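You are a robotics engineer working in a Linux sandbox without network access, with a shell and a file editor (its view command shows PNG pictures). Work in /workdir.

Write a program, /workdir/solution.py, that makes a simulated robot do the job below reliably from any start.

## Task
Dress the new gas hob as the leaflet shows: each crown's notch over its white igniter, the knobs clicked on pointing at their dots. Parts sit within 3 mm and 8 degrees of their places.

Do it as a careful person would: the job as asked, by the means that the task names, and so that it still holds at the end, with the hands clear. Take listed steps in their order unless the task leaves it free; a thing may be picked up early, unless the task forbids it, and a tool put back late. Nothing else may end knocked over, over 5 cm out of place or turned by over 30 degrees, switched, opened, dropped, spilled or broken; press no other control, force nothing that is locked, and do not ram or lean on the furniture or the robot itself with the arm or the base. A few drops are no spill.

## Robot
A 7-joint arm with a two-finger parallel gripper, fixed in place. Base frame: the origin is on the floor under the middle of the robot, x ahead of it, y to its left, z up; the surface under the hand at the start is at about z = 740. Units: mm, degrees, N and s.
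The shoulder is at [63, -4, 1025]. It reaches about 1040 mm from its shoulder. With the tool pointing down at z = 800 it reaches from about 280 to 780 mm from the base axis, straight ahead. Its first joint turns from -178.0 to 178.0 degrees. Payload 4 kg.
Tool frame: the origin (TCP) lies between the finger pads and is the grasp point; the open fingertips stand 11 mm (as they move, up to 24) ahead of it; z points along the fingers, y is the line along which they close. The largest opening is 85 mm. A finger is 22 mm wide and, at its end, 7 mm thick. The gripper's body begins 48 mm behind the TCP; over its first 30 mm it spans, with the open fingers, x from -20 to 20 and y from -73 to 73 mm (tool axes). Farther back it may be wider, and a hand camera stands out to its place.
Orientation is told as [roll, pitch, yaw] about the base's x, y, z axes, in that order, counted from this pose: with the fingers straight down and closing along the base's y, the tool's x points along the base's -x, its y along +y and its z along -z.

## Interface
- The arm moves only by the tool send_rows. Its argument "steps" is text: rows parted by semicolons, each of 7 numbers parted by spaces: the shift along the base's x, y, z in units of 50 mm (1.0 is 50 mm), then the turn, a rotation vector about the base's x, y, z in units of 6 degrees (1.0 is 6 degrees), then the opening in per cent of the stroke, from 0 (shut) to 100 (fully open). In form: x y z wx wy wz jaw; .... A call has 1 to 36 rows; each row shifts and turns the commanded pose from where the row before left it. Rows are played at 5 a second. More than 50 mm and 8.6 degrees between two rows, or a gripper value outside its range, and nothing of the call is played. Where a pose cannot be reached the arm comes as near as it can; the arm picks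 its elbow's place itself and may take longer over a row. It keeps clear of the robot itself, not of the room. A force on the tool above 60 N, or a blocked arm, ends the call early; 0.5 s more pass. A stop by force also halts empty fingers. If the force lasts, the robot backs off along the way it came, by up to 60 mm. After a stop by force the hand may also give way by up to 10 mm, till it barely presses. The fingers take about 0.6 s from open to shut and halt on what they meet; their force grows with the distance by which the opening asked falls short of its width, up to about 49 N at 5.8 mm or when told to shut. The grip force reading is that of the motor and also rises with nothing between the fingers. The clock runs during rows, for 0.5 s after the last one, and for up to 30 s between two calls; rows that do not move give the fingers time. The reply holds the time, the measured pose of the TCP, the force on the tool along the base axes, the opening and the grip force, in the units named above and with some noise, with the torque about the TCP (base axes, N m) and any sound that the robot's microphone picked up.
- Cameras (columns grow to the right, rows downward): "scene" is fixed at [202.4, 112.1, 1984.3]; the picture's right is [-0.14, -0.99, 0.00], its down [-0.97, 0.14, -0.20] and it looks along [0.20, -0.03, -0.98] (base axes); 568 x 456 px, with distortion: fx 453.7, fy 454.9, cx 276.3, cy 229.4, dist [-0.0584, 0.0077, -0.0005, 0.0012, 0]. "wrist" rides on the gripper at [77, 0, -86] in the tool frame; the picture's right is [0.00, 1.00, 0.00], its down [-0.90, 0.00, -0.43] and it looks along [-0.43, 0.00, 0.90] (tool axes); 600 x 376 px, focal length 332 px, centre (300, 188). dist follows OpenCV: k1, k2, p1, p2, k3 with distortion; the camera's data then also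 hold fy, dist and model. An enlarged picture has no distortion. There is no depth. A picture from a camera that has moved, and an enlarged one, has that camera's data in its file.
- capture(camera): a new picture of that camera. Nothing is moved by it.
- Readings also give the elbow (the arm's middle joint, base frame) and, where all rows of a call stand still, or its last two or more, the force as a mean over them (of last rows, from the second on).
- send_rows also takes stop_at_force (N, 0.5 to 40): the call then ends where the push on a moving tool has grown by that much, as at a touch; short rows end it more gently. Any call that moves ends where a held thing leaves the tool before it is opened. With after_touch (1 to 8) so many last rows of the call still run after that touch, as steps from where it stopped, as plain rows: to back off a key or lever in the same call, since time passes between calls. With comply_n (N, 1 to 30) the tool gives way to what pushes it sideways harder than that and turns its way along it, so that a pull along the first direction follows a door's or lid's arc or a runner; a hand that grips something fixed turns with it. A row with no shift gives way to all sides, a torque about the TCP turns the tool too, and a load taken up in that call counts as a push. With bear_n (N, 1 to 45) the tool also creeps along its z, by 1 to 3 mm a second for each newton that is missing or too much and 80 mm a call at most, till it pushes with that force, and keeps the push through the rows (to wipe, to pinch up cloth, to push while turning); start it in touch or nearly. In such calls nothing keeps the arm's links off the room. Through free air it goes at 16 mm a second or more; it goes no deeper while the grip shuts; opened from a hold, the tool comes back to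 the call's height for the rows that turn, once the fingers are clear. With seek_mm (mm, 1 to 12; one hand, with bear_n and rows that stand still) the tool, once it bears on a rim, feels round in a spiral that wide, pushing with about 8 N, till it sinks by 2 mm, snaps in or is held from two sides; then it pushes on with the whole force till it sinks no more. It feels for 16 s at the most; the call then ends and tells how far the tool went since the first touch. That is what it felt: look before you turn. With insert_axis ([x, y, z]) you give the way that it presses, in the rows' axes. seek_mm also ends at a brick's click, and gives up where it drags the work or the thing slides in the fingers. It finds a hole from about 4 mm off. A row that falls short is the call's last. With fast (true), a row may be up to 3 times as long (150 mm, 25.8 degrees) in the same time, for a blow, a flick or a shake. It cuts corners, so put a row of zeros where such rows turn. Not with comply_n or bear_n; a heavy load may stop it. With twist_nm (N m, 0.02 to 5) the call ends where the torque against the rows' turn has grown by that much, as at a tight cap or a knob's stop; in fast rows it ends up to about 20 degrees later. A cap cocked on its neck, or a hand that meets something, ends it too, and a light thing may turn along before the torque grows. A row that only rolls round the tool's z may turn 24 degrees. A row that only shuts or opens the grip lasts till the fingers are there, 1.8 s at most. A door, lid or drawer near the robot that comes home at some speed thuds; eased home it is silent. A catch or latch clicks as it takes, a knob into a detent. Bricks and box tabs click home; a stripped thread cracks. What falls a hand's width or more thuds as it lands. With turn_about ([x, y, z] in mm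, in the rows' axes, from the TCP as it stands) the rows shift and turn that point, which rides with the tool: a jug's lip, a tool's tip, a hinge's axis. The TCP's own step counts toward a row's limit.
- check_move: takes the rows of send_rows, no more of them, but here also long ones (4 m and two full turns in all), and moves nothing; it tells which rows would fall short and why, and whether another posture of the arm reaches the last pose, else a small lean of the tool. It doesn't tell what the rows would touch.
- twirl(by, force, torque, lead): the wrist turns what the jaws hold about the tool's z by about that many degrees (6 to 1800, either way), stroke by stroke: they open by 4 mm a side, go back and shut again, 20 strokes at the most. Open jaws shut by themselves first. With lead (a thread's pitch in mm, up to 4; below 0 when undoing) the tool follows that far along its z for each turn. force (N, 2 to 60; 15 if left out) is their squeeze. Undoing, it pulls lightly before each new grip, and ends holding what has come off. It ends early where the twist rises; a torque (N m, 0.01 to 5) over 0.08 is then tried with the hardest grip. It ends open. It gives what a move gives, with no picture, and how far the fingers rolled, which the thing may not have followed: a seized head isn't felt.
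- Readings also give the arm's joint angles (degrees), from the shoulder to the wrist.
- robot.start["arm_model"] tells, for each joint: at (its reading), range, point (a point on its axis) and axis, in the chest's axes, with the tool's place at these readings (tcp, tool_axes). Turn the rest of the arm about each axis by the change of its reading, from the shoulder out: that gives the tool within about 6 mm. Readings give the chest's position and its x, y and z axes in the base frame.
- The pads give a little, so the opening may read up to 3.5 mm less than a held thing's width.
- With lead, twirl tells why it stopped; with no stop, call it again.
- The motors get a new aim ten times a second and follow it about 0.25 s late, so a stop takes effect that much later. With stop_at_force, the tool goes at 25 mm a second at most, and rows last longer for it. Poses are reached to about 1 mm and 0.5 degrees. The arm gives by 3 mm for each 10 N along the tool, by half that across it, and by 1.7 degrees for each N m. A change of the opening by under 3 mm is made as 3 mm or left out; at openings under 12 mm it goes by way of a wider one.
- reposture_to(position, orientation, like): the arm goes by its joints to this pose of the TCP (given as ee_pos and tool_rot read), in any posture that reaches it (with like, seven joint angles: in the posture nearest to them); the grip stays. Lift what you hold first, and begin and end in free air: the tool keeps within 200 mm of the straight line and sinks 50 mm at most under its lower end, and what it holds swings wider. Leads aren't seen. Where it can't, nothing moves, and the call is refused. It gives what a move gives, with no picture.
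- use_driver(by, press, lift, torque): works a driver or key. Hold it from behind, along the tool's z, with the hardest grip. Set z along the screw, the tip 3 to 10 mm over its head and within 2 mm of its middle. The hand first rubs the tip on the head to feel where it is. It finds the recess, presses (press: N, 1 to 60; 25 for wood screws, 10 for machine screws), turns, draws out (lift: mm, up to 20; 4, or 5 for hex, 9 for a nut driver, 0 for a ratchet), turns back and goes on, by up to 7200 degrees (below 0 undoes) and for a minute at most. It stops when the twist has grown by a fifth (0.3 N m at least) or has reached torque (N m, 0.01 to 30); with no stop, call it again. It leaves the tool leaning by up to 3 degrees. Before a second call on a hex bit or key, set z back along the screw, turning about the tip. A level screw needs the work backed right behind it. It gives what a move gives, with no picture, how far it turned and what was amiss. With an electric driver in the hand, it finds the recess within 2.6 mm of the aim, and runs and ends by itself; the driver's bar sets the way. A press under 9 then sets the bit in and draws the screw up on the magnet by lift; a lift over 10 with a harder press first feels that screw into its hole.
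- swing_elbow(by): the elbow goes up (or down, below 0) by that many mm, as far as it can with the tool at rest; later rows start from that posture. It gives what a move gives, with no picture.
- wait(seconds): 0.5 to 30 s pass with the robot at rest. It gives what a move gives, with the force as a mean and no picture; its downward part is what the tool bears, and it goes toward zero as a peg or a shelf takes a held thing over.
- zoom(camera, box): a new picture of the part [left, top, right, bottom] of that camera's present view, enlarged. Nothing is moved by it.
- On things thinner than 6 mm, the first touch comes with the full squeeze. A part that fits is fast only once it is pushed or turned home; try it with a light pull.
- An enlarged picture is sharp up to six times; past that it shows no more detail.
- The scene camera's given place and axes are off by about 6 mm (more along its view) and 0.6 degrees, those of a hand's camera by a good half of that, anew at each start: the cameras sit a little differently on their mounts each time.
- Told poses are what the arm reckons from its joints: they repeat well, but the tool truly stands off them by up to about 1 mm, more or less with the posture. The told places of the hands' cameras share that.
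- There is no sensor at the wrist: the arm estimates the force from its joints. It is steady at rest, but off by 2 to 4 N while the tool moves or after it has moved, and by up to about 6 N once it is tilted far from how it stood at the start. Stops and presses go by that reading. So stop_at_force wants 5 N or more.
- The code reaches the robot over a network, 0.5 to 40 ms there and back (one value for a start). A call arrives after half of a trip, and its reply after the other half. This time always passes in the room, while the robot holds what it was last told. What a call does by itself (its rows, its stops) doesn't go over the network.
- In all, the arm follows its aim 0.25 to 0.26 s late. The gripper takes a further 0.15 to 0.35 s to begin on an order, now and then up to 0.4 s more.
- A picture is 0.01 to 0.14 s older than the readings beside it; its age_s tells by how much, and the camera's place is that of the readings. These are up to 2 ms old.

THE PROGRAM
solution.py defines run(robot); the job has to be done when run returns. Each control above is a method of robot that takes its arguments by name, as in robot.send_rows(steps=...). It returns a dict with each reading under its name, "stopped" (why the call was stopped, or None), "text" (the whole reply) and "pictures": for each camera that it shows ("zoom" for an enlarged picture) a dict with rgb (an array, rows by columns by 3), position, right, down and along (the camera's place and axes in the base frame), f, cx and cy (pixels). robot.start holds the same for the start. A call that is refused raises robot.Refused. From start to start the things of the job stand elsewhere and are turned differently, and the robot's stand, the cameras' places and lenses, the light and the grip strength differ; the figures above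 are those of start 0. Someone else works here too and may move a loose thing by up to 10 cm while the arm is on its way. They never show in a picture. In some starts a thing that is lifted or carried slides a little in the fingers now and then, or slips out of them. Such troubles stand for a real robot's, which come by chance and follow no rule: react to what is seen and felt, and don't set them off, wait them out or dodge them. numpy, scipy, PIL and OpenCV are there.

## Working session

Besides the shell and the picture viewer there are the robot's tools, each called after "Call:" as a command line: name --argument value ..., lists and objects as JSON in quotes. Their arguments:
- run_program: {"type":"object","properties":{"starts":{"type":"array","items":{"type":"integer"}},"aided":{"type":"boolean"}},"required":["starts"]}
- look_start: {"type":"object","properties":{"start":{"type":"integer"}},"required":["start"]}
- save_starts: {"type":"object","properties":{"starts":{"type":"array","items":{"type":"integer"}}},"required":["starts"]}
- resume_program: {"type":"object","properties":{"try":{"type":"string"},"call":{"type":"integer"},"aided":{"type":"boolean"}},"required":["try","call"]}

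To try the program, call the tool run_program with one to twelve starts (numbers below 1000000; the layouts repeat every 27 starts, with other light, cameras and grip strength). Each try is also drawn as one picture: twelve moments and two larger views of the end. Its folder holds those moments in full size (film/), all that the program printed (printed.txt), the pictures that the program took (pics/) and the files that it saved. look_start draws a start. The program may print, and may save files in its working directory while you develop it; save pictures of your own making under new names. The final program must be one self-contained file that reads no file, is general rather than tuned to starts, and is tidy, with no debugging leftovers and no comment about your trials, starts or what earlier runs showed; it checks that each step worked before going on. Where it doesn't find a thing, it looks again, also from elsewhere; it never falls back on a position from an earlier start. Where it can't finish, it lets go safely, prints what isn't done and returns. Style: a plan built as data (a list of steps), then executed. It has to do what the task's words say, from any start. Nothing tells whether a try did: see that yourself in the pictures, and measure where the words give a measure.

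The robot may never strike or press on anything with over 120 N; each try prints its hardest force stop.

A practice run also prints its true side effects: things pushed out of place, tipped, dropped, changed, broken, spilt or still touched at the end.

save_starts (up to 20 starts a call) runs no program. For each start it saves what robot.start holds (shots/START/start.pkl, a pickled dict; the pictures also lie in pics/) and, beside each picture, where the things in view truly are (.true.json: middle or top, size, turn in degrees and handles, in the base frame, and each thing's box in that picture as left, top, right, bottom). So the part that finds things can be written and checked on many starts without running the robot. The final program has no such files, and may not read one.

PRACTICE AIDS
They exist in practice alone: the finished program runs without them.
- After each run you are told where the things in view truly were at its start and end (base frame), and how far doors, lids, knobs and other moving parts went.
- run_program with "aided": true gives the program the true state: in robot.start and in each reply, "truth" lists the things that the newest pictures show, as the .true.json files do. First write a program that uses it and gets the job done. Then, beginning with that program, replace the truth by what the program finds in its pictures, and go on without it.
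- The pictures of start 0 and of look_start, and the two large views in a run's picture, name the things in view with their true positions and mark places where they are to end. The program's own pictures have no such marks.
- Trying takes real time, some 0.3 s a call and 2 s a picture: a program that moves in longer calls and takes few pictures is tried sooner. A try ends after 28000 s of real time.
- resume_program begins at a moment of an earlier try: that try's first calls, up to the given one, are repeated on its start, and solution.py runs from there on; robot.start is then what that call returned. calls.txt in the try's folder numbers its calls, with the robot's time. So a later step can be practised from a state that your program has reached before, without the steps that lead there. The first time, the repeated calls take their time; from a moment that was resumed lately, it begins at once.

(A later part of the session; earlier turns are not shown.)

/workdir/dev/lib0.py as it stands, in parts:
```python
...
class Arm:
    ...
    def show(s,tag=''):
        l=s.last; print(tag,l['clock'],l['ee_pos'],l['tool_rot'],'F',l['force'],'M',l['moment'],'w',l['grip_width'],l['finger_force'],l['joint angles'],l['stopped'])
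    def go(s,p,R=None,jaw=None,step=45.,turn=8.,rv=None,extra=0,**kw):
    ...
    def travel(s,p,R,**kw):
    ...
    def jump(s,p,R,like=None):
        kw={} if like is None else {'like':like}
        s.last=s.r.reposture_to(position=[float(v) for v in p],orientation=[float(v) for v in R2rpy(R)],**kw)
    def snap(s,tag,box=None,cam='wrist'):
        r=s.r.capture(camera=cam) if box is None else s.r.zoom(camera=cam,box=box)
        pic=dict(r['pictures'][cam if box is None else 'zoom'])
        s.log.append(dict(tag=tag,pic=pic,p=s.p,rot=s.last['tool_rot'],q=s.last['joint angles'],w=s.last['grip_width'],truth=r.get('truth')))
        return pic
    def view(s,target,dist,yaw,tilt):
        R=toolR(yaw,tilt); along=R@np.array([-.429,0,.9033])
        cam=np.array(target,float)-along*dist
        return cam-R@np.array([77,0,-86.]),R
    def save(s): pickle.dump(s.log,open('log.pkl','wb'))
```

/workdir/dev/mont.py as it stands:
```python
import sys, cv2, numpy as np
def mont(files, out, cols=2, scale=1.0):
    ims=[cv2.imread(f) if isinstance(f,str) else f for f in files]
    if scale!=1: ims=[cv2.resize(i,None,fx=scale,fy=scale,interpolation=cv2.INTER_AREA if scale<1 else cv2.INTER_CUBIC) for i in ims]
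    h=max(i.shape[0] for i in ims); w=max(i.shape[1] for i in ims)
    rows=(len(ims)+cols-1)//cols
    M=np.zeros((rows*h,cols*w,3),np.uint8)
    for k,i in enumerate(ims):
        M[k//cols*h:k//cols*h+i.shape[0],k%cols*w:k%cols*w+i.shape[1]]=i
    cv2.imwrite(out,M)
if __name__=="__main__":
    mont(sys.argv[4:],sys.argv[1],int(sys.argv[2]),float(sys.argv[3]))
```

Call:
run_program --starts '[0]'

```text
start 0: the program ran to its end; ended at 33 s after 34 calls; force stops 0; side effects: none; picture: runs/004_start0/film.png
truly, at the start (base frame, mm): large burner crown middle [435.0, -342.0, 749.0], turned 12.0 degrees; small burner crown middle [453.0, -242.0, 749.0], turned 4.0 degrees; medium burner crown middle [306.0, -283.0, 749.0], turned 137.0 degrees; large burner cap middle [680.0, -299.0, 747.0], turned -166.0 degrees; small burner cap middle [349.0, -365.0, 747.0], turned 2.0 degrees; medium burner cap middle [464.0, -493.0, 747.0], turned 52.0 degrees; brass knob bezel middle [636.0, -57.0, 744.0], turned 65.0 degrees; brass knob bezel middle [683.0, 37.0, 744.0], turned 158.0 degrees; brass knob bezel middle [650.0, -202.0, 744.0], turned -13.0 degrees; pan support middle [402.0, 483.0, 763.0], turned 89.0 degrees; pan support middle [646.0, 522.0, 763.0], turned -19.0 degrees; pan support middle [716.0, 283.0, 763.0], turned 22.0 degrees; hob knob middle [706.0, -114.0, 752.0], turned 145.0 degrees; hob knob middle [559.0, -274.0, 752.0], turned -35.0 degrees; hob knob middle [631.0, -384.0, 752.0], turned 148.0 degrees; gas hob middle [441.0, 80.0, 772.0], turned -90.0 degrees
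truly, at the end (base frame, mm): large burner crown middle [435.0, -342.0, 749.0], turned 12.0 degrees; small burner crown middle [453.0, -242.0, 749.0], turned 4.0 degrees; medium burner crown middle [306.0, -283.0, 749.0], turned 137.0 degrees; large burner cap middle [680.0, -299.0, 747.0], turned -166.0 degrees; small burner cap middle [349.0, -365.0, 747.0], turned 2.0 degrees; medium burner cap middle [464.0, -493.0, 747.0], turned 52.0 degrees; brass knob bezel middle [636.0, -57.0, 744.0], turned 65.0 degrees; brass knob bezel middle [683.0, 37.0, 744.0], turned 158.0 degrees; brass knob bezel middle [650.0, -202.0, 744.0], turned -13.0 degrees; pan support middle [402.0, 483.0, 763.0], turned 89.0 degrees; pan support middle [646.0, 522.0, 763.0], turned -19.0 degrees; pan support middle [716.0, 283.0, 763.0], turned 22.0 degrees; hob knob middle [706.0, -114.0, 752.0], turned 145.0 degrees; hob knob middle [559.0, -274.0, 752.0], turned -35.0 degrees; hob knob middle [631.0, -384.0, 752.0], turned 148.0 degrees; gas hob middle [441.0, 80.0, 772.0], turned -90.0 degrees
hob 5.5 [411.6, 79.6, 1090.5] [0.0, 25.2, -179.9] F [0.2, 2.1, -0.3] M [-0.38, 0.03, -0.17] w 85.1 0.1 [12.9, -9.9, -5.4, 112.4, 8.4, 53.7, -21.9] None
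hobL 7.6 [410.1, 199.6, 969.8] [0.0, 24.9, 179.9] F [0.1, 0.5, -0.4] M [-0.16, -0.04, 0.01] w 85.1 0.0 [32.8, 6.9, -10.1, 120.8, 30.3, 37.4, -64.7] None
hobR 9.7 [409.8, -40.0, 969.7] [-0.2, 24.9, 179.9] F [-0.5, 0.2, -0.5] M [-0.25, -0.05, -0.19] w 85.1 0.1 [36.4, -6.1, 43.9, 132.6, 1.3, 27.1, 7.2] None
hob90 13.9 [439.9, 111.3, 998.9] [0.4, 25.0, 90.1] F [-0.4, -0.9, -0.7] M [-0.13, -0.16, -0.02] w 85.1 0.1 [45.7, 23.7, 19.4, 92.0, 14.6, 78.0, -121.6] None
hob0 17.6 [540.7, 78.8, 977.5] [-0.5, -10.0, -179.9] F [-2.3, 0.6, -0.8] M [-0.19, -0.22, 0.08] w 85.1 0.1 [7.4, 34.5, -1.1, 72.0, -1.2, 83.3, -8.1] None
spin 19.4 [337.0, 80.8, 885.1] [0.3, 10.0, 179.9] F [-0.3, 0.4, -1.3] M [-0.17, -0.16, 0.04] w 85.1 0.1 [18.1, 7.0, -2.0, 136.5, 8.6, 27.4, -27.5] None
spin 21.1 [393.5, 79.2, 872.0] [-0.3, -25.1, 179.9] F [-0.5, 1.2, -0.5] M [-0.19, -0.02, 0.16] w 85.1 0.0 [7.4, 35.4, -2.9, 98.1, -3.1, 71.3, -8.6] None
spin 24.6 [344.8, 32.7, 871.9] [0.3, -25.0, 90.0] F [0.8, 2.3, -0.9] M [-0.23, 0.28, 0.08] w 85.1 0.0 [-9.3, 19.5, 12.3, 129.8, -37.9, 47.9, -38.7] None
burn 28.3 [487.4, 262.3, 884.1] [0.1, 10.1, -179.9] F [-1.6, -0.1, -2.3] M [-0.05, -0.45, 0.01] w 85.1 0.0 [35.3, 30.4, 0.6, 98.9, 8.2, 42.7, -40.4] None
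burn 29.9 [542.8, 260.9, 872.8] [-0.1, -25.0, -179.9] F [-0.5, 0.9, -0.6] M [-0.21, 0.14, 0.05] w 85.1 0.0 [20.8, 60.0, -6.2, 45.5, -5.0, 97.4, -24.6] None
burn 32.7 [495.6, 213.1, 870.8] [0.3, -25.1, 89.5] F [0.3, 3.1, -1.8] M [-0.19, 0.09, 0.0] w 85.1 0.0 [13.0, 32.6, 3.7, 103.9, -38.7, 46.1, -72.3] None
```

```bash
cd /workdir && ls runs/004_start0/pics | grep png | tr '\n' ' '; F=($(ls runs/004_start0/pics/*.png | grep -v 000_)); python3 dev/mont.py dev/a.png 3 1 ${F[0]} ${F[1]} ${F[5]} ${F[2]} ${F[7]} ${F[9]};  python3 dev/mont.py dev/b.png 3 1 ${F[12]} ${F[14]} ${F[16]} ${F[18]} ${F[20]} ${F[22]}
```

```text
000_scene.png 000_wrist.png 003_wrist.png 005_wrist.png 006_zoom.png 007_zoom.png 008_zoom.png 010_wrist.png 011_zoom.png 012_zoom.png 013_zoom.png 016_wrist.png 018_wrist.png 021_wrist.png 022_zoom.png 024_wrist.png 025_zoom.png 028_wrist.png 029_zoom.png 031_wrist.png 032_zoom.png 035_wrist.png 036_zoom.png 038_wrist.png 039_zoom.png 
```

View /workdir/dev/a.png

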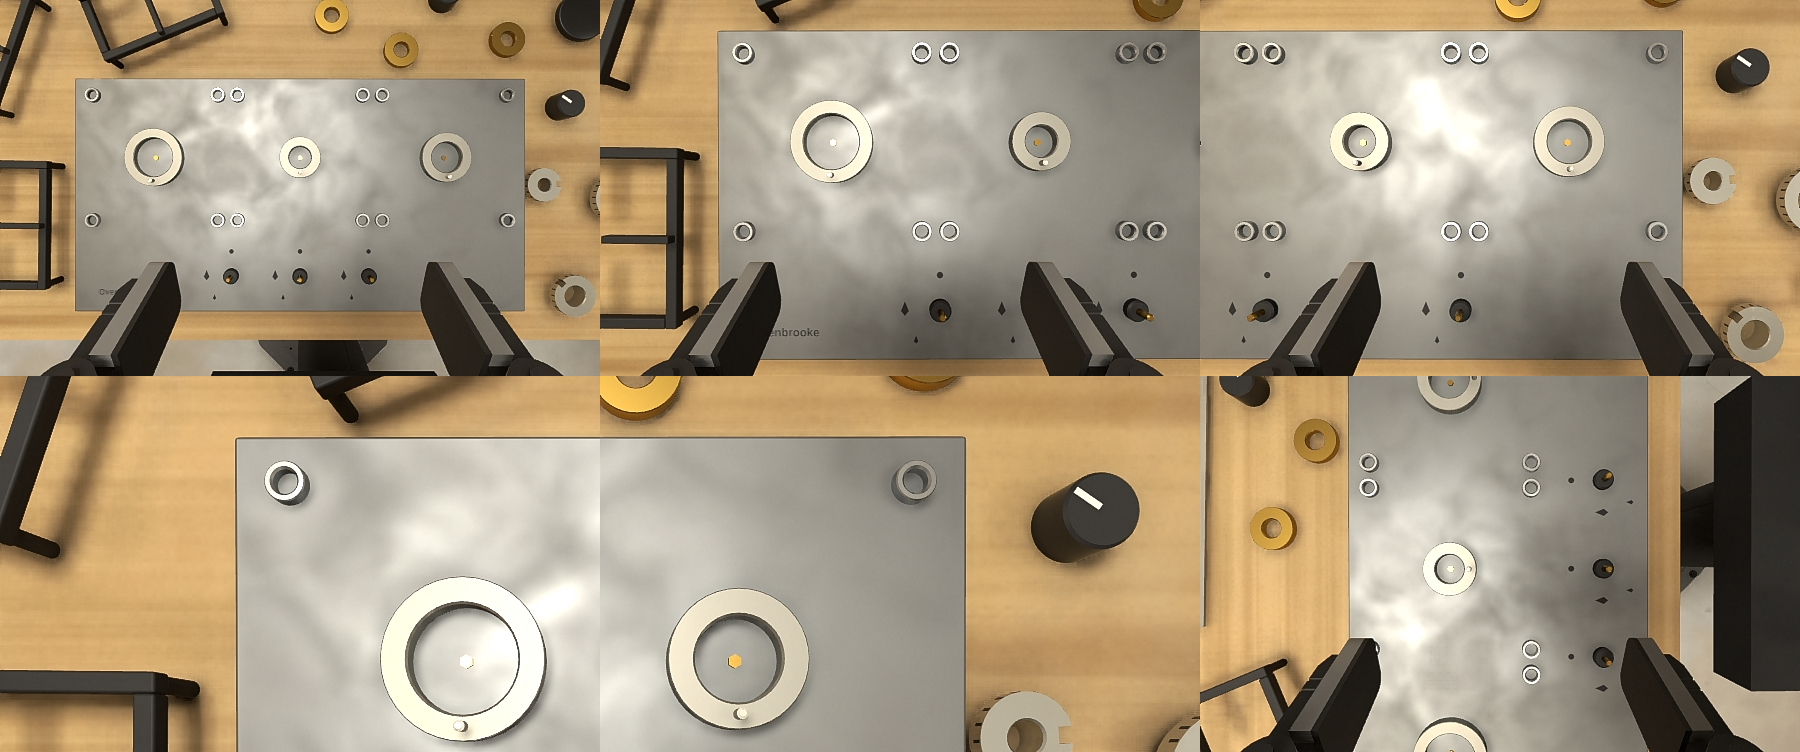

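View /workdir/dev/b.png

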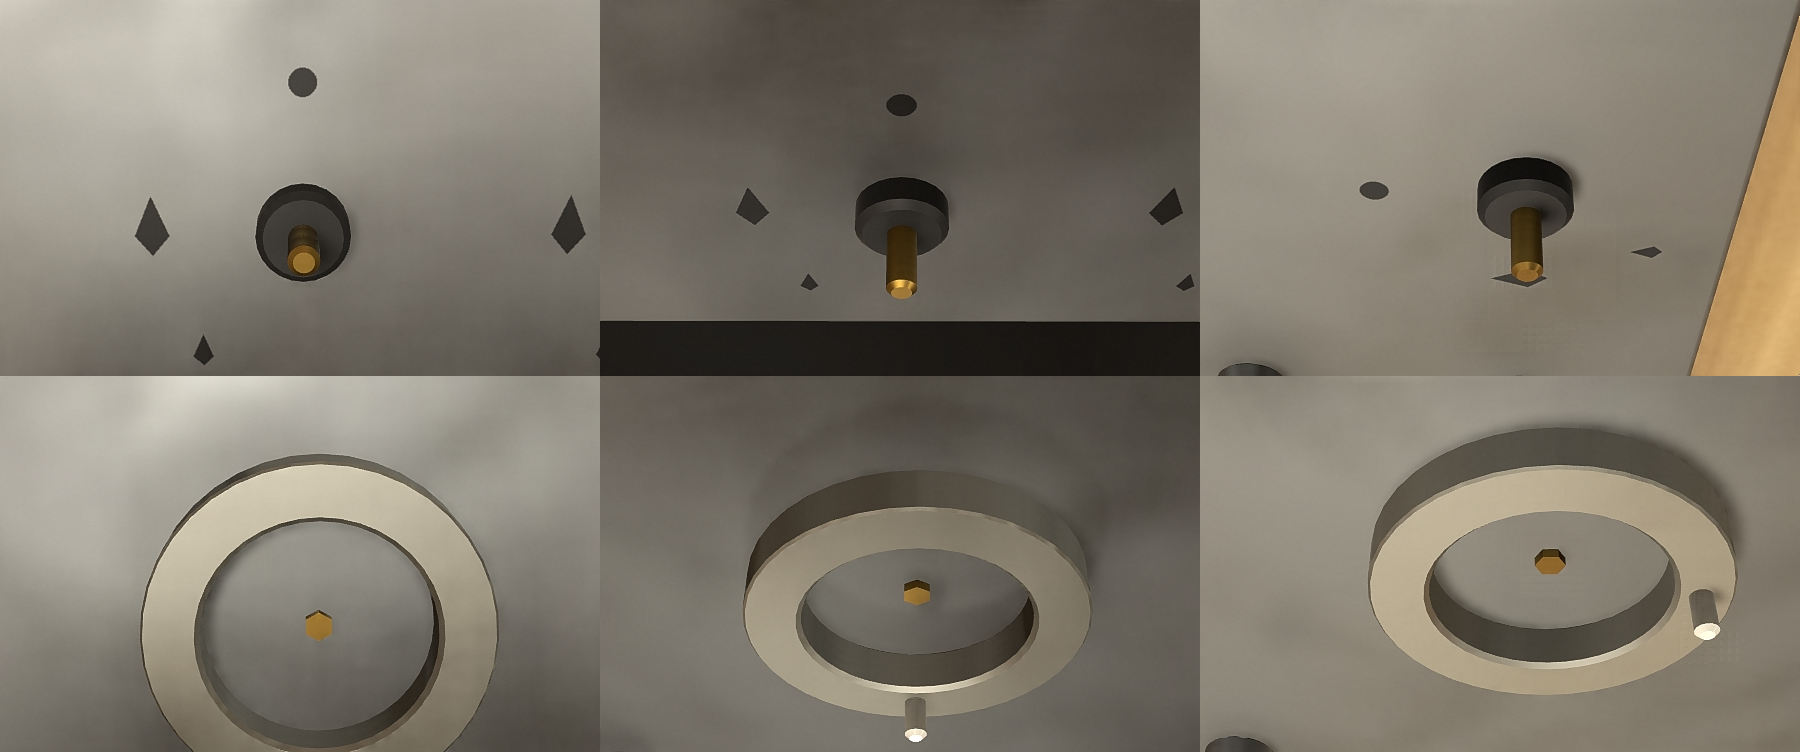

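```bash
cd /workdir && cat > dev/t1.py <<'EOF'
def run(robot):
    a=Arm(robot)
    for tag,t,dist,yaw,tilt,h in [('sup',[402,483,770],300,180,25,200),('sup',[402,483,770],300,270,-35,150),('sup',[402,483,770],300,225,0,200),
        ('crown',[435,-342,750],220,180,25,75),('crown',[435,-342,750],220,135,-10,75),('crownM',[306,-283,750],260,90,-48,50),('crownS',[453,-242,750],220,180,25,50),('crownM',[306,-283,750],220,180,25,60),
        ('capM',[464,-493,750],220,135,20,60),('capM',[464,-493,750],260,90,-48,50),('knob',[631,-384,750],220,135,20,50),('knob',[631,-384,750],240,100,-40,50),
        ('bez',[636,-57,750],220,90,20,50),('bez',[650,-202,750],240,90,-35,50)]:
        p,R=a.view(t,dist,yaw,tilt)
        a.go([*a.p[:2],max(a.p[2],950)]); a.travel(np.array([*p[:2],max(p[2],950)]),R); a.go(p,R,extra=2); a.show(tag); a.snap(tag); a.snap(tag,[300-h,188-h*.6267,300+h,188+h*.6267])
    a.save()
EOF
cat dev/lib0.py dev/t1.py > solution.py
```

```text
(no output)
```

Call:
run_program --starts '[0]'

```text
start 0: the program ran to its end; ended at 76 s after 70 calls; force stops 0; side effects: none; picture: runs/005_start0/film.png
truly, at the start (base frame, mm): large burner crown middle [435.0, -342.0, 749.0], turned 12.0 degrees; small burner crown middle [453.0, -242.0, 749.0], turned 4.0 degrees; medium burner crown middle [306.0, -283.0, 749.0], turned 137.0 degrees; large burner cap middle [680.0, -299.0, 747.0], turned -166.0 degrees; small burner cap middle [349.0, -365.0, 747.0], turned 2.0 degrees; medium burner cap middle [464.0, -493.0, 747.0], turned 52.0 degrees; brass knob bezel middle [636.0, -57.0, 744.0], turned 65.0 degrees; brass knob bezel middle [683.0, 37.0, 744.0], turned 158.0 degrees; brass knob bezel middle [650.0, -202.0, 744.0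], turned -13.0 degrees; pan support middle [402.0, 483.0, 763.0], turned 89.0 degrees; pan support middle [646.0, 522.0, 763.0], turned -19.0 degrees; pan support middle [716.0, 283.0, 763.0], turned 22.0 degrees; hob knob middle [706.0, -114.0, 752.0], turned 145.0 degrees; hob knob middle [559.0, -274.0, 752.0], turned -35.0 degrees; hob knob middle [631.0, -384.0, 752.0], turned 148.0 degrees; gas hob middle [441.0, 80.0, 772.0], turned -90.0 degrees
truly, at the end (base frame, mm): large burner crown middle [435.0, -342.0, 749.0], turned 12.0 degrees; small burner crown middle [453.0, -242.0, 749.0], turned 4.0 degrees; large burner cap middle [680.0, -299.0, 747.0], turned -166.0 degrees; medium burner cap middle [464.0, -493.0, 747.0], turned 52.0 degrees; brass knob bezel middle [636.0, -57.0, 744.0], turned 65.0 degrees; brass knob bezel middle [683.0, 37.0, 744.0], turned 158.0 degrees; brass knob bezel middle [650.0, -202.0, 744.0], turned -13.0 degrees; pan support middle [402.0, 483.0, 763.0], turned 89.0 degrees; pan support middle [646.0, 522.0, 763.0], turned -19.0 degrees; pan support middle [716.0, 283.0, 763.0], turned 22.0 degrees; hob knob middle [706.0, -114.0, 752.0], turned 145.0 degrees; hob knob middle [559.0, -274.0, 752.0], turned -35.0 degrees; hob knob middle [631.0, -384.0, 752.0], turned 148.0 degrees; gas hob leaflet middle [850.0, -69.0, 873.0], turned -91.0 degrees; gas hob middle [441.0, 80.0, 772.0], turned -90.0 degrees
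sup 7.8 [371.0, 482.5, 959.0] [-0.1, 24.9, -179.8] F [-0.9, -0.8, -0.1] M [0.01, -0.27, 0.07] w 85.1 0.1 [90.4, 36.2, 35.9, 83.4, 1.9, 53.7, -63.0] None
sup 12.3 [387.5, 564.9, 954.1] [0.3, -8.0, -129.9] F [-0.7, 0.5, -1.7] M [-0.31, -0.04, -0.02] w 85.1 0.0 [59.7, 69.3, 10.3, 4.2, -11.0, 114.5, -9.1] None
sup 15.5 [438.8, 520.1, 955.7] [0.3, 0.0, -135.0] F [-0.2, 0.4, -2.0] M [-0.19, 0.13, 0.0] w 85.1 0.0 [57.7, 51.5, 11.4, 42.6, -8.6, 86.5, -5.1] None
crown 23.6 [402.5, -343.3, 859.6] [-0.1, 25.2, 180.0] F [-0.3, 0.4, -0.8] M [-0.14, -0.15, -0.1] w 85.1 0.0 [-34.5, 33.0, 34.3, 113.1, -63.4, 46.0, 111.7] None
crown 28.9 [461.4, -368.0, 857.1] [-0.1, -9.7, 135.0] F [-0.8, 1.8, -1.6] M [-0.23, -0.18, 0.12] w 85.1 0.0 [-19.0, 56.7, 53.7, 69.4, -40.3, 83.1, 24.7] None
crownM 34.6 [305.7, -416.7, 824.2] [-0.4, -47.8, 90.6] F [-0.1, 2.1, -1.2] M [-0.06, -0.01, -0.12] w 85.1 0.0 [-73.3, 73.2, -13.9, 39.9, -6.3, 111.4, -25.8] None
crownS 41.6 [421.4, -242.2, 859.9] [-0.4, 25.1, 179.8] F [0.7, 0.2, -0.4] M [-0.16, -0.05, 0.06] w 85.1 0.0 [-79.9, 32.4, -45.4, 123.4, 21.9, 14.6, 22.6] None
crownM 45.4 [275.7, -282.6, 859.4] [0.3, 24.8, -179.9] F [0.1, 0.6, -1.3] M [-0.13, -0.07, 0.01] w 85.1 0.0 [-116.1, 34.7, -59.3, 130.4, 21.3, 19.7, 45.5] None
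capM 51.2 [449.3, -476.7, 862.3] [0.3, 20.1, 135.3] F [-1.3, 0.8, -0.9] M [-0.18, -0.37, 0.14] w 85.1 0.0 [-67.5, 42.3, -25.9, 89.2, 28.1, 34.0, -15.0] None
capM 54.9 [455.1, -534.3, 948.6] [0.2, -5.9, 117.5] F [0.2, 0.4, -0.8] M [-0.19, 0.02, -0.02] w 85.1 0.0 [-54.9, 69.5, -20.7, 6.2, 19.1, 110.6, -10.2] None
knob 60.9 [616.5, -368.0, 862.0] [0.1, 19.8, 134.8] F [-0.9, -0.1, -1.8] M [-0.21, -0.23, 0.05] w 85.1 0.2 [-42.2, 47.3, -20.5, 76.3, 30.4, 42.4, -34.6] None
knob 64.5 [626.0, -406.3, 948.0] [-0.3, -0.2, 123.0] F [-0.7, -1.2, -1.6] M [-0.05, -0.04, 0.11] w 85.1 0.1 [-36.2, 70.9, -19.4, 2.5, 18.8, 106.8, -21.8] None
bez 69.6 [636.4, -35.2, 862.0] [0.4, 19.6, 90.2] F [-0.4, -0.6, -1.6] M [-0.08, -0.02, 0.03] w 85.1 0.0 [3.8, 47.6, -5.5, 72.3, 25.9, 65.7, -109.4] None
bez 76.0 [646.1, -265.9, 922.1] [-0.4, -28.2, 90.0] F [-1.0, 2.6, -0.9] M [-0.33, -0.2, -0.13] w 85.1 0.0 [-35.4, 75.9, -5.8, 1.9, -20.1, 116.5, -63.6] None
```

```bash
cd /workdir && F=($(ls runs/005_start0/pics/*zoom.png)); python3 dev/mont.py dev/a.png 3 1 ${F[@]:0:12}; python3 dev/mont.py dev/b.png 2 1 ${F[@]:12:2}
```

```text
(no output)
```

View /workdir/dev/a.png

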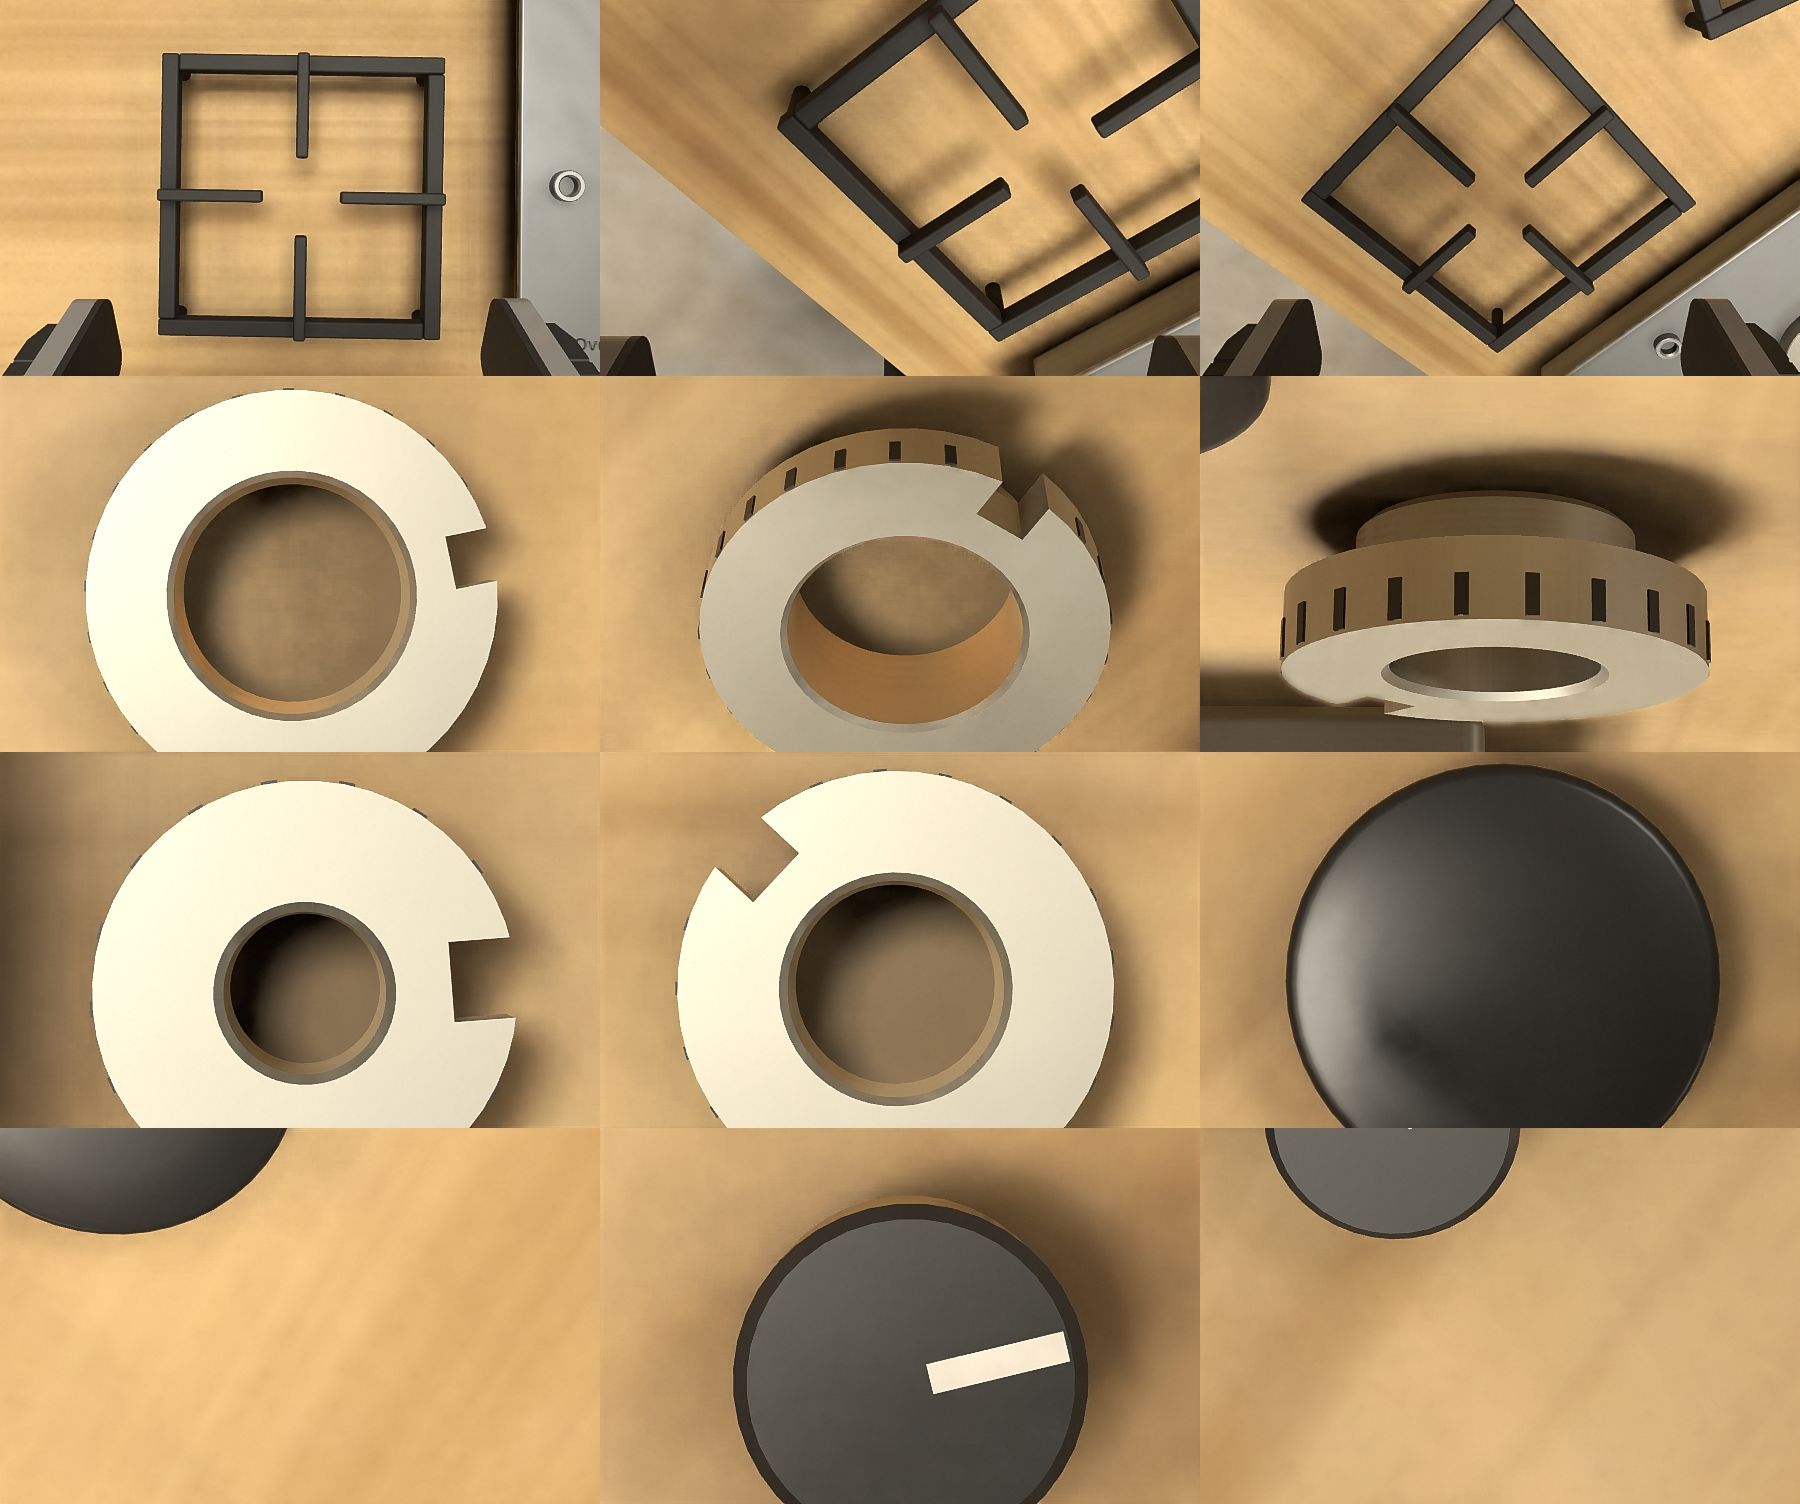

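View /workdir/dev/b.png

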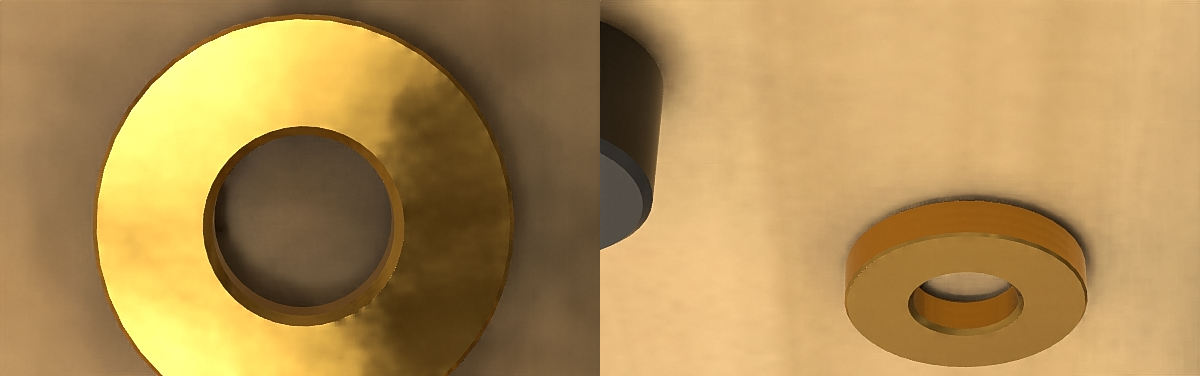

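```bash
cd /workdir && cat > dev/reach.py <<'EOF'
import json, numpy as np, pickle
for s in range(14):
    T=json.load(open(f'shots/{s}/pics/000_scene.true.json'))['things']
    print(s,' '.join(f"{t['name'].split()[-1][:3]}{np.hypot(t['centre'][0]-60,t['centre'][1]):.0f}" for t in T))
st=pickle.load(open('shots/3/start.pkl','rb')); print(st['arm_model']); print([k for k in st])
EOF
python3 dev/reach.py
mkdir -p src; cat > src/b_vision.py <<'EOF'


# ---------------------------------------------------------------- pictures and edge fitting

class Picture:
    """A wrist picture with its camera: pose (camera to base), focal length and centre."""

    def __init__(self, raw, tool, width, mount=np.eye(4)):
        self.rgb = np.asarray(raw["rgb"])[..., :3].astype(np.float32)
        self.f, self.centre = float(raw["f"]), np.array([raw["cx"], raw["cy"]], float) - 0.5
        axes = np.array([raw["right"], raw["down"], raw["along"]], float).T
        self.told = frame(raw["position"], Rotation.from_matrix(axes).as_matrix())
        self.pose, self.tool = self.told @ mount, tool
        self.log = np.log(cv2.GaussianBlur(self.rgb, (0, 0), 0.7) + 20.0)
        self.free = np.ones(self.rgb.shape[:2], np.uint8)
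        for box in finger_boxes(width):
            self.hide(apply(tool, box))

    def project(self, points, pose=None):
        pose = self.pose if pose is None else pose
        c = (points - pose[:3, 3]) @ pose[:3, :3]
        return self.centre + self.f * c[..., :2] / np.maximum(c[..., 2:], 5.0)

    def hide(self, points):
        """Leaves the outline of these base-frame points out of every fit."""
        outline = cv2.convexHull(np.clip(self.project(points), -2e4, 2e4).astype(np.int32))
        cv2.fillConvexPoly(self.free, outline, 0)

    def shows(self, pixels):
        return sample(self.free, pixels, cv2.INTER_NEAREST) > 0

    def edges(self, pixels, normals, reach):
        """Offsets and strengths of the colour edges within reach pixels along each normal."""
        span = int(min(reach, 60)) + 3
        steps = np.arange(-span, span + 1, dtype=float)
        line = pixels[:, None] + steps[:, None] * normals[:, None]
        along = normals[:, None, ::-1] * [1, -1]
        values = sum(sample(self.log, line + k * along) for k in (-1.2, 0, 1.2)) / 3
        slope = values[:, 2:] - values[:, :-2]
        grey = slope.mean(2, keepdims=True)
        size = np.sqrt(grey[..., 0] ** 2 + ((slope - grey) ** 2).sum(2))
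        seen = self.shows(line)
        before, here, after = size[:, :-2], size[:, 1:-1], size[:, 2:]
        peak = (here > before) & (here >= after) & seen[:, :-4] & seen[:, 4:]
        shift = 0.5 * (before - after) / np.minimum(before - 2 * here + after, -1e-6)
        strength = np.where(peak, here ** 2 / (here ** 2 + EDGE_CONTRAST ** 2), 0.0)
        return steps[2:-2] + np.clip(shift, -0.5, 0.5), strength


def sample(image, pixels, mode=cv2.INTER_LINEAR):
    grid = np.asarray(pixels, np.float32)
    flat = grid.reshape(-1, 2)
    rows = np.concatenate([flat, np.zeros((-len(flat) % 1000, 2), np.float32)]).reshape(-1, 1000, 2)
    if not len(rows):
        return np.zeros(grid.shape[:-1] + image.shape[2:], image.dtype)
    values = cv2.remap(image, rows[..., 0], rows[..., 1], mode)
    return values.reshape((-1,) + image.shape[2:])[:len(flat)].reshape(grid.shape[:-1] + image.shape[2:])
EOF
```

```text
0 cro508 cro462 cro375 cap688 cap466 cap637 bez579 bez624 bez624 sup592 sup785 sup714 kno656 kno569 kno688 hob389
1 cro527 cro635 cro450 cap577 cap485 cap639 bez695 bez636 bez661 sup668 sup810 sup798 kno689 kno760 kno716 hob454
2 cro564 cro631 cro501 cap665 cap772 cap823 bez607 bez629 bez575 sup628 sup776 sup671 kno623 kno587 kno727 hob381
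3 cro463 cro573 cro526 cap692 cap668 cap614 bez611 bez607 bez744 sup531 sup739 sup665 kno640 kno704 kno805 hob382
4 cro508 cro603 cro432 cap544 cap511 cap674 bez669 bez619 bez594 sup579 sup808 sup787 kno641 kno672 kno704 hob400
5 cro530 cro630 cro430 cap554 cap774 cap612 bez630 bez651 bez618 sup578 sup766 sup707 kno610 kno648 kno867 hob382
6 cro563 cro590 cro493 cap662 cap859 cap741 bez608 bez616 bez599 sup492 sup682 sup790 kno682 kno687 hob381 lea798
7 cro562 cro666 cro499 cap656 cap401 cap667 bez665 bez697 bez663 sup684 sup835 sup772 kno683 kno804 kno742 hob432
8 cro565 cro662 cro450 cap710 cap867 cap532 bez651 bez636 bez631 sup615 sup773 sup807 kno641 kno677 kno731 hob432
9 cro487 cro586 cro552 cap709 cap737 cap623 bez617 bez630 bez698 sup577 sup782 sup757 kno663 kno655 kno852
10 cro408 cro575 cro324 cap800 cap611 cap457 bez654 bez634 bez624 sup691 sup857 sup752 kno643 kno672 kno510
11 cro497 cro608 cro409 cap683 cap523 cap599 bez626 bez626 bez649 sup611 sup837 sup739 kno698 kno674 kno818
12 cro468 cro553 cro375 cap691 cap486 cap570 bez596 bez642 bez611 sup690 sup800 sup792 kno661 kno657 kno782
13 cro532 cro639 cro461 cap754 cap617 cap676 bez605 bez584 bez613 sup519 sup732 sup720 kno686 kno719 kno924
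{'at': [-26.62, 23.1, -59.29, 85.09, 19.9, 82.98, 146.95], 'range': [[-175.0, 175.0], [-126.0, 126.0], [-175.0, 175.0], [2.0, 145.0], [-175.0, 175.0], [-117.0, 117.0], [-175.0, 175.0]], 'point': [[60.0, 0.0, -128.4], [57.6, -4.8, 0.0], [128.5, -47.5, 193.5], [199.3, -79.3, 389.2], [369.7, 38.6, 366.1], [457.8, 96.1, 353.3], [457.9, 96.3, 185.9]], 'axis': [[0.0, 0.0, 1.0], [0.448, 0.894, 0.0], [-0.3508, 0.1758, -0.9198], [-0.4782, 0.8109, 0.3373], [-0.8323, -0.5411, 0.1208], [-0.5451, 0.8384, -0.0006], [-0.0015, -0.0002, 1.0]], 'slides': [False, False, False, False, False, False, False], 'tcp': [458.1, 96.3, 43.8], 'tool_axes': [[-1.0, 0.0002, -0.0015], [0.0002, 1.0, 0.0002], [0.0015, 0.0002, -1.0]]}
['stopped', 'text', 'clock', 'ee_pos', 'tool_rot', 'force', 'moment', 'grip_width', 'finger_force', 'joint angles', 'elbow', 'chest position', 'chest axes', 'pictures', 'arm_model']
```

```bash
cd /workdir && cat > src/a_head.py <<'EOF'
"""Dresses the gas hob in the leaflet's order: crowns, caps, bezels, knobs, pan supports.

Lengths are in mm, angles in degrees, forces in N. Poses are 4 x 4 matrices.
"""
import math
from dataclasses import dataclass, field

import cv2
import numpy as np
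from scipy.spatial.transform import Rotation

EDGE_CONTRAST = 0.07


# ---------------------------------------------------------------- poses

def frame(position=(0, 0, 0), rotation=np.eye(3)):
    pose = np.eye(4)
    pose[:3, :3], pose[:3, 3] = rotation, position
    return pose


def turn(x=0.0, y=0.0, z=0.0):
    """The pose that turns by this rotation vector."""
    return frame(rotation=Rotation.from_rotvec([x, y, z], degrees=True).as_matrix())


def shift(x=0.0, y=0.0, z=0.0):
    return frame((x, y, z))


def nudge(six):
    return shift(*six[:3]) @ turn(*six[3:6])


def inverse(pose):
    return frame(-pose[:3, :3].T @ pose[:3, 3], pose[:3, :3].T)


def apply(pose, points):
    return np.asarray(points, float) @ pose[:3, :3].T + pose[:3, 3]


def wrap(angle, period=360.0):
    return (angle + period / 2) % period - period / 2


def heading(pose):
    return math.degrees(math.atan2(pose[1, 0] - pose[0, 1], pose[0, 0] + pose[1, 1]))


def lean(pose):
    return math.degrees(math.acos(np.clip(pose[2, 2], -1, 1)))


def corners(low, high):
    return np.array([[x, y, z] for x in (low[0], high[0]) for y in (low[1], high[1])
                     for z in (low[2], high[2])], float)


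def tip_reach(width):
    """How far the fingertips stand ahead of the TCP at this opening."""
    return 57.15 * math.sqrt(1 - (width / 114.3 - 0.0924) ** 2) - 32.4


def finger_boxes(width):
    """Corners, in the tool frame, of boxes that enclose the fingers and their links."""
    tip, half = tip_reach(width), width / 2
    boxes = [corners((-13.5, half - 2, tip - 45), (13.5, half + 11, tip + 2.5)),
             corners((-15, half, tip - 60), (15, half + 26, tip - 24)),
             corners((-21, 0, -70), (21, half + 34, tip - 48))]
    return boxes + [box * [1, -1, 1] for box in boxes]
EOF
cat >> src/b_vision.py <<'EOF'


class Shape:
    """Edge points with their tangents, and the solids that can hide them."""

    def __init__(self):
        self.points, self.tangents, self.solids = np.zeros((0, 3)), np.zeros((0, 3)), []

    def add(self, points, tangents):
        self.points = np.vstack([self.points, points])
        self.tangents = np.vstack([self.tangents, tangents])

    def circle(self, radius, z, at=(0, 0), skip=None):
        count = int(np.clip(radius * 3, 16, 72))
        angle = (np.arange(count) + 0.5) * 2 * np.pi / count
        cos, sin = np.cos(angle), np.sin(angle)
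        points = np.c_[at[0] + radius * cos, at[1] + radius * sin, np.full(count, z)]
        keep = np.ones(count, bool) if skip is None else ~skip(points)
        self.add(points[keep], np.c_[-sin, cos, 0 * cos][keep])

    def path(self, stops, spacing=2.0):
        for start, end in zip(np.array(stops[:-1], float), np.array(stops[1:], float)):
            length = np.linalg.norm(end - start)
            count = max(2, round(length / spacing))
            share = (np.arange(count)[:, None] + 1) / (count + 1)
            self.add(start + share * (end - start), np.tile((end - start) / length, (count, 1)))

    def lathe(self, profile, at=(0, 0), edges=None, cut=None):
        """A turned solid from its (radius, z) outline; its first `edges` corners show as edges."""
        for radius, z in profile[:edges]:
            if radius > 0:
                self.circle(radius, z, at, cut)

        def holds(points):
            radius, z = np.hypot(points[..., 0] - at[0], points[..., 1] - at[1]), points[..., 2]
            inside = np.zeros(z.shape, bool)
            for (r0, z0), (r1, z1) in zip(profile, profile[1:] + profile[:1]):
                if z0 != z1:
                    inside ^= ((z0 > z) != (z1 > z)) & (radius < r0 + (z - z0) * (r1 - r0) / (z1 - z0))
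            return inside if cut is None else inside & ~cut(points)
        self.solids.append(holds)

    def block(self, low, high):
        self.solids.append(lambda points: ((points > low) & (points < high)).all(-1))

    def seen_from(self, eye, chosen):
        """Those of the chosen edge points that the shape itself doesn't hide from the eye."""
        points = self.points[chosen]
        way = eye - points
        way /= np.linalg.norm(way, axis=1, keepdims=True)
        rays = points[:, None] + np.geomspace(0.3, 60, 22)[:, None] * way[:, None]
        hidden = np.zeros(len(points), bool)
        for holds in self.solids:
            hidden |= holds(rays).any(1)
        return chosen[~hidden]


class Sighting:
    """The edges that one picture offers near a shape, which place(x) sets in the camera's frame."""

    def __init__(self, picture, shape, place, x, slack):
        def pixels_of(points, values):
            return picture.project(apply(place(values), points), np.eye(4))
        ahead = apply(place(x), shape.points)[:, 2]
        chosen = np.flatnonzero((ahead > 20) & picture.shows(pixels_of(shape.points, x)))
        chosen = shape.seen_from(inverse(place(x))[:3, 3], chosen)
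        self.points = shape.points[chosen]
        self.pixels = pixels_of(self.points, x)
        run = pixels_of(self.points + 0.1 * shape.tangents[chosen], x) - self.pixels
        normals = run[:, ::-1] * [1, -1] / np.maximum(np.linalg.norm(run, axis=1, keepdims=True), 1e-9)
        self.slopes = np.stack([((pixels_of(self.points, x + step) - self.pixels) * normals).sum(1) / 1e-3
                                for step in np.eye(len(x)) * 1e-3], 1)
        self.spread = np.maximum(slack * picture.f / ahead[chosen], 0.6)[:, None]
        self.offsets, self.strength = picture.edges(self.pixels, normals, 3 * self.spread.max(initial=1))

    def pull(self, change):
        """For each edge point, where the picture wants it and how surely."""
        miss = (self.offsets - (self.slopes @ change)[:, None]) / self.spread
        weight = self.strength * np.exp(-0.5 * miss ** 2)
        total = weight.sum(1)
        return (weight * self.offsets).sum(1) / (total + 1e-9), total, weight.max(1)


def fit(views, doubt, slacks, start=None):
    """Fits the values x that lay each (picture, shape, place) onto its picture's edges.

    doubt is each value's likely distance from zero; slacks are the shrinking search widths.
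    Returns x, the share of edge points that found an edge, and their number.
    """
    prior = np.diag(1 / np.asarray(doubt, float) ** 2)
    x = np.zeros(len(doubt)) if start is None else np.array(start, float)
    for slack in slacks:
        sightings = [Sighting(*view, x, slack) for view in views]
        change = np.zeros(len(x))
        for _ in range(8):
            matrix, vector = prior.copy(), -prior @ x
            for sighting in sightings:
                aim, total, _ = sighting.pull(change)
                weighed = sighting.slopes.T * (total / (total + 0.25) / (2 * sighting.spread[:, 0]) ** 2)
                matrix += weighed @ sighting.slopes
                vector += weighed @ aim
            change = np.linalg.solve(matrix, vector)
        x = x + change
    found = np.concatenate([sighting.pull(change)[2] for sighting in sightings])
    return x, float(found.mean()) if len(found) else 0.0, len(found)
EOF
cat > dev/common.py <<'EOF'
import glob, pickle, json, sys
for f in sorted(glob.glob('/workdir/src/*.py')): exec(compile(open(f).read(),f,'exec'))
np.set_printoptions(precision=2,suppress=True,linewidth=200)
from mont import mont
DOWN_=np.diag([-1.,1.,-1.])
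def toolpose(p,rot): return frame(p,Rotation.from_euler('xyz',rot,degrees=True).as_matrix()@DOWN_)
def loadlog(run,mount=np.eye(4)):
    L=pickle.load(open(glob.glob(f'/workdir/runs/{run}*/log.pkl')[0],'rb'))
    out=[]
    for e in L:
        p=Picture(e['pic'],toolpose(e['p'],e['rot']),e['w'],mount); p.tag=e['tag']; p.e=e; out.append(p)
    return out
def draw(pic,items,scale=1):
    im=np.clip(pic.rgb[...,::-1],0,255).astype(np.uint8).copy(); im[pic.free==0]//=2
    im=cv2.resize(im,None,fx=scale,fy=scale,interpolation=cv2.INTER_CUBIC)
    for shape,pose in items:
        s=Sighting(pic,shape,lambda x:inverse(pic.pose)@pose,np.zeros(1),0.3)
        for (u,v),g in zip(s.pixels,s.pull(np.zeros(1))[2]):
            cv2.circle(im,(int(((u+.5)*scale-.5)*16),int(((v+.5)*scale-.5)*16)),14,(0,255,0) if g>.3 else (0,0,255),-1,cv2.LINE_AA,4)
    return im
def heat(views,rr,zz,at=(0,0)):
    """edge response of circles (r,z); views: (pic,pose)"""
    H=np.zeros((len(zz),len(rr)))
    a=np.linspace(0,2*np.pi,90,endpoint=False)
    for pic,pose in views:
        gx=cv2.Sobel(pic.log,cv2.CV_32F,1,0)/4; gy=cv2.Sobel(pic.log,cv2.CV_32F,0,1)/4
        for i,z in enumerate(zz):
            P=np.stack([at[0]+rr[:,None]*np.cos(a),at[1]+rr[:,None]*np.sin(a),np.full((len(rr),90),z)],-1)
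            px=pic.project(apply(pose,P)); t=np.roll(px,-1,1)-np.roll(px,1,1); t/=np.linalg.norm(t,axis=-1,keepdims=True)+1e-9
            g=np.linalg.norm(sample(gx,px)*t[...,1:]-sample(gy,px)*t[...,:1],axis=-1)*pic.shows(px)
            H[i]+=np.sqrt(g).mean(1)
    return H
def peaks(H,rr,zz,n=8):
    from scipy.ndimage import maximum_filter
    ii=np.argwhere(H==maximum_filter(H,5)); ii=sorted(ii,key=lambda k:-H[k[0],k[1]])[:n]
    return ' '.join('(%.2f,%.2f:%.2f)'%(rr[j],zz[i],H[i,j]) for i,j in ii)
EOF
cat > dev/m1.py <<'EOF'
from common import *
from scipy.optimize import least_squares
P=loadlog('004')
def hobshape(d):
    s=Shape()
    for u,r in ((-1,10),(0,0),(1,5)):
        at=(u*d['pitch'],d['bv']); s.lathe([(d['ro']+r,d['bh']),(d['ri']+r,d['bh']),(d['ri']+r-1,d['bh']-1),(d['ri']+r-1,0),(d['ro']+r,0)],at,2)
        for a in(-1,1):
            for b in(-1,1):
                s.lathe([(d['so'],d['sh']),(d['si'],d['sh']),(d['si'],0),(d['so'],0)],(at[0]+a*d['foot'],at[1]+b*d['foot']),2)
        s.circle(d['dr'],0,(u*d['kp'],d['dv']))
        s.lathe([(d['kr'],0),(d['kr'],6),(0,6),(0,0)],(u*d['kp'],d['kv']),2)
    s.path([(-280,145.5,0),(280,145.5,0),(280,-145.5,0),(-280,-145.5,0),(-280,145.5,0)],10)
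    return s
d=dict(pitch=180,bv=46.5,ro=26,ri=15,bh=10,so=8.5,si=6,sh=7,foot=77.5,dr=3,kp=86,dv=-70,kr=9.3,kv=-101)
S=hobshape(d)
H0=shift(441,80,780)@turn(z=-90)
views=[(p,S,lambda x,p=p:inverse(p.told@nudge(x[4:]))@H0@shift(*x[:3])@turn(z=x[3])) for p in P]
x,sc,n=fit(views,[5,5,5,1,3,3,3,.5,.5,.5],[3,2,2,1,1,.5]); print(x,sc,n)
H=H0@shift(*x[:3])@turn(z=x[3])
for p in P: p.pose=p.told@nudge(x[4:])
mont([draw(P[i],[(S,H)]) for i in (0,2,7,11,14,20)],'a.png',3)
EOF
cd dev && time python3 m1.py
```

```text
[ 1.18 -1.71  4.37 -0.07 -0.69 -3.13  2.42  0.52  0.09  0.14] 0.4860452259739113 9505
real	0m1.558s
user	0m1.411s
sys	0m0.245s
```

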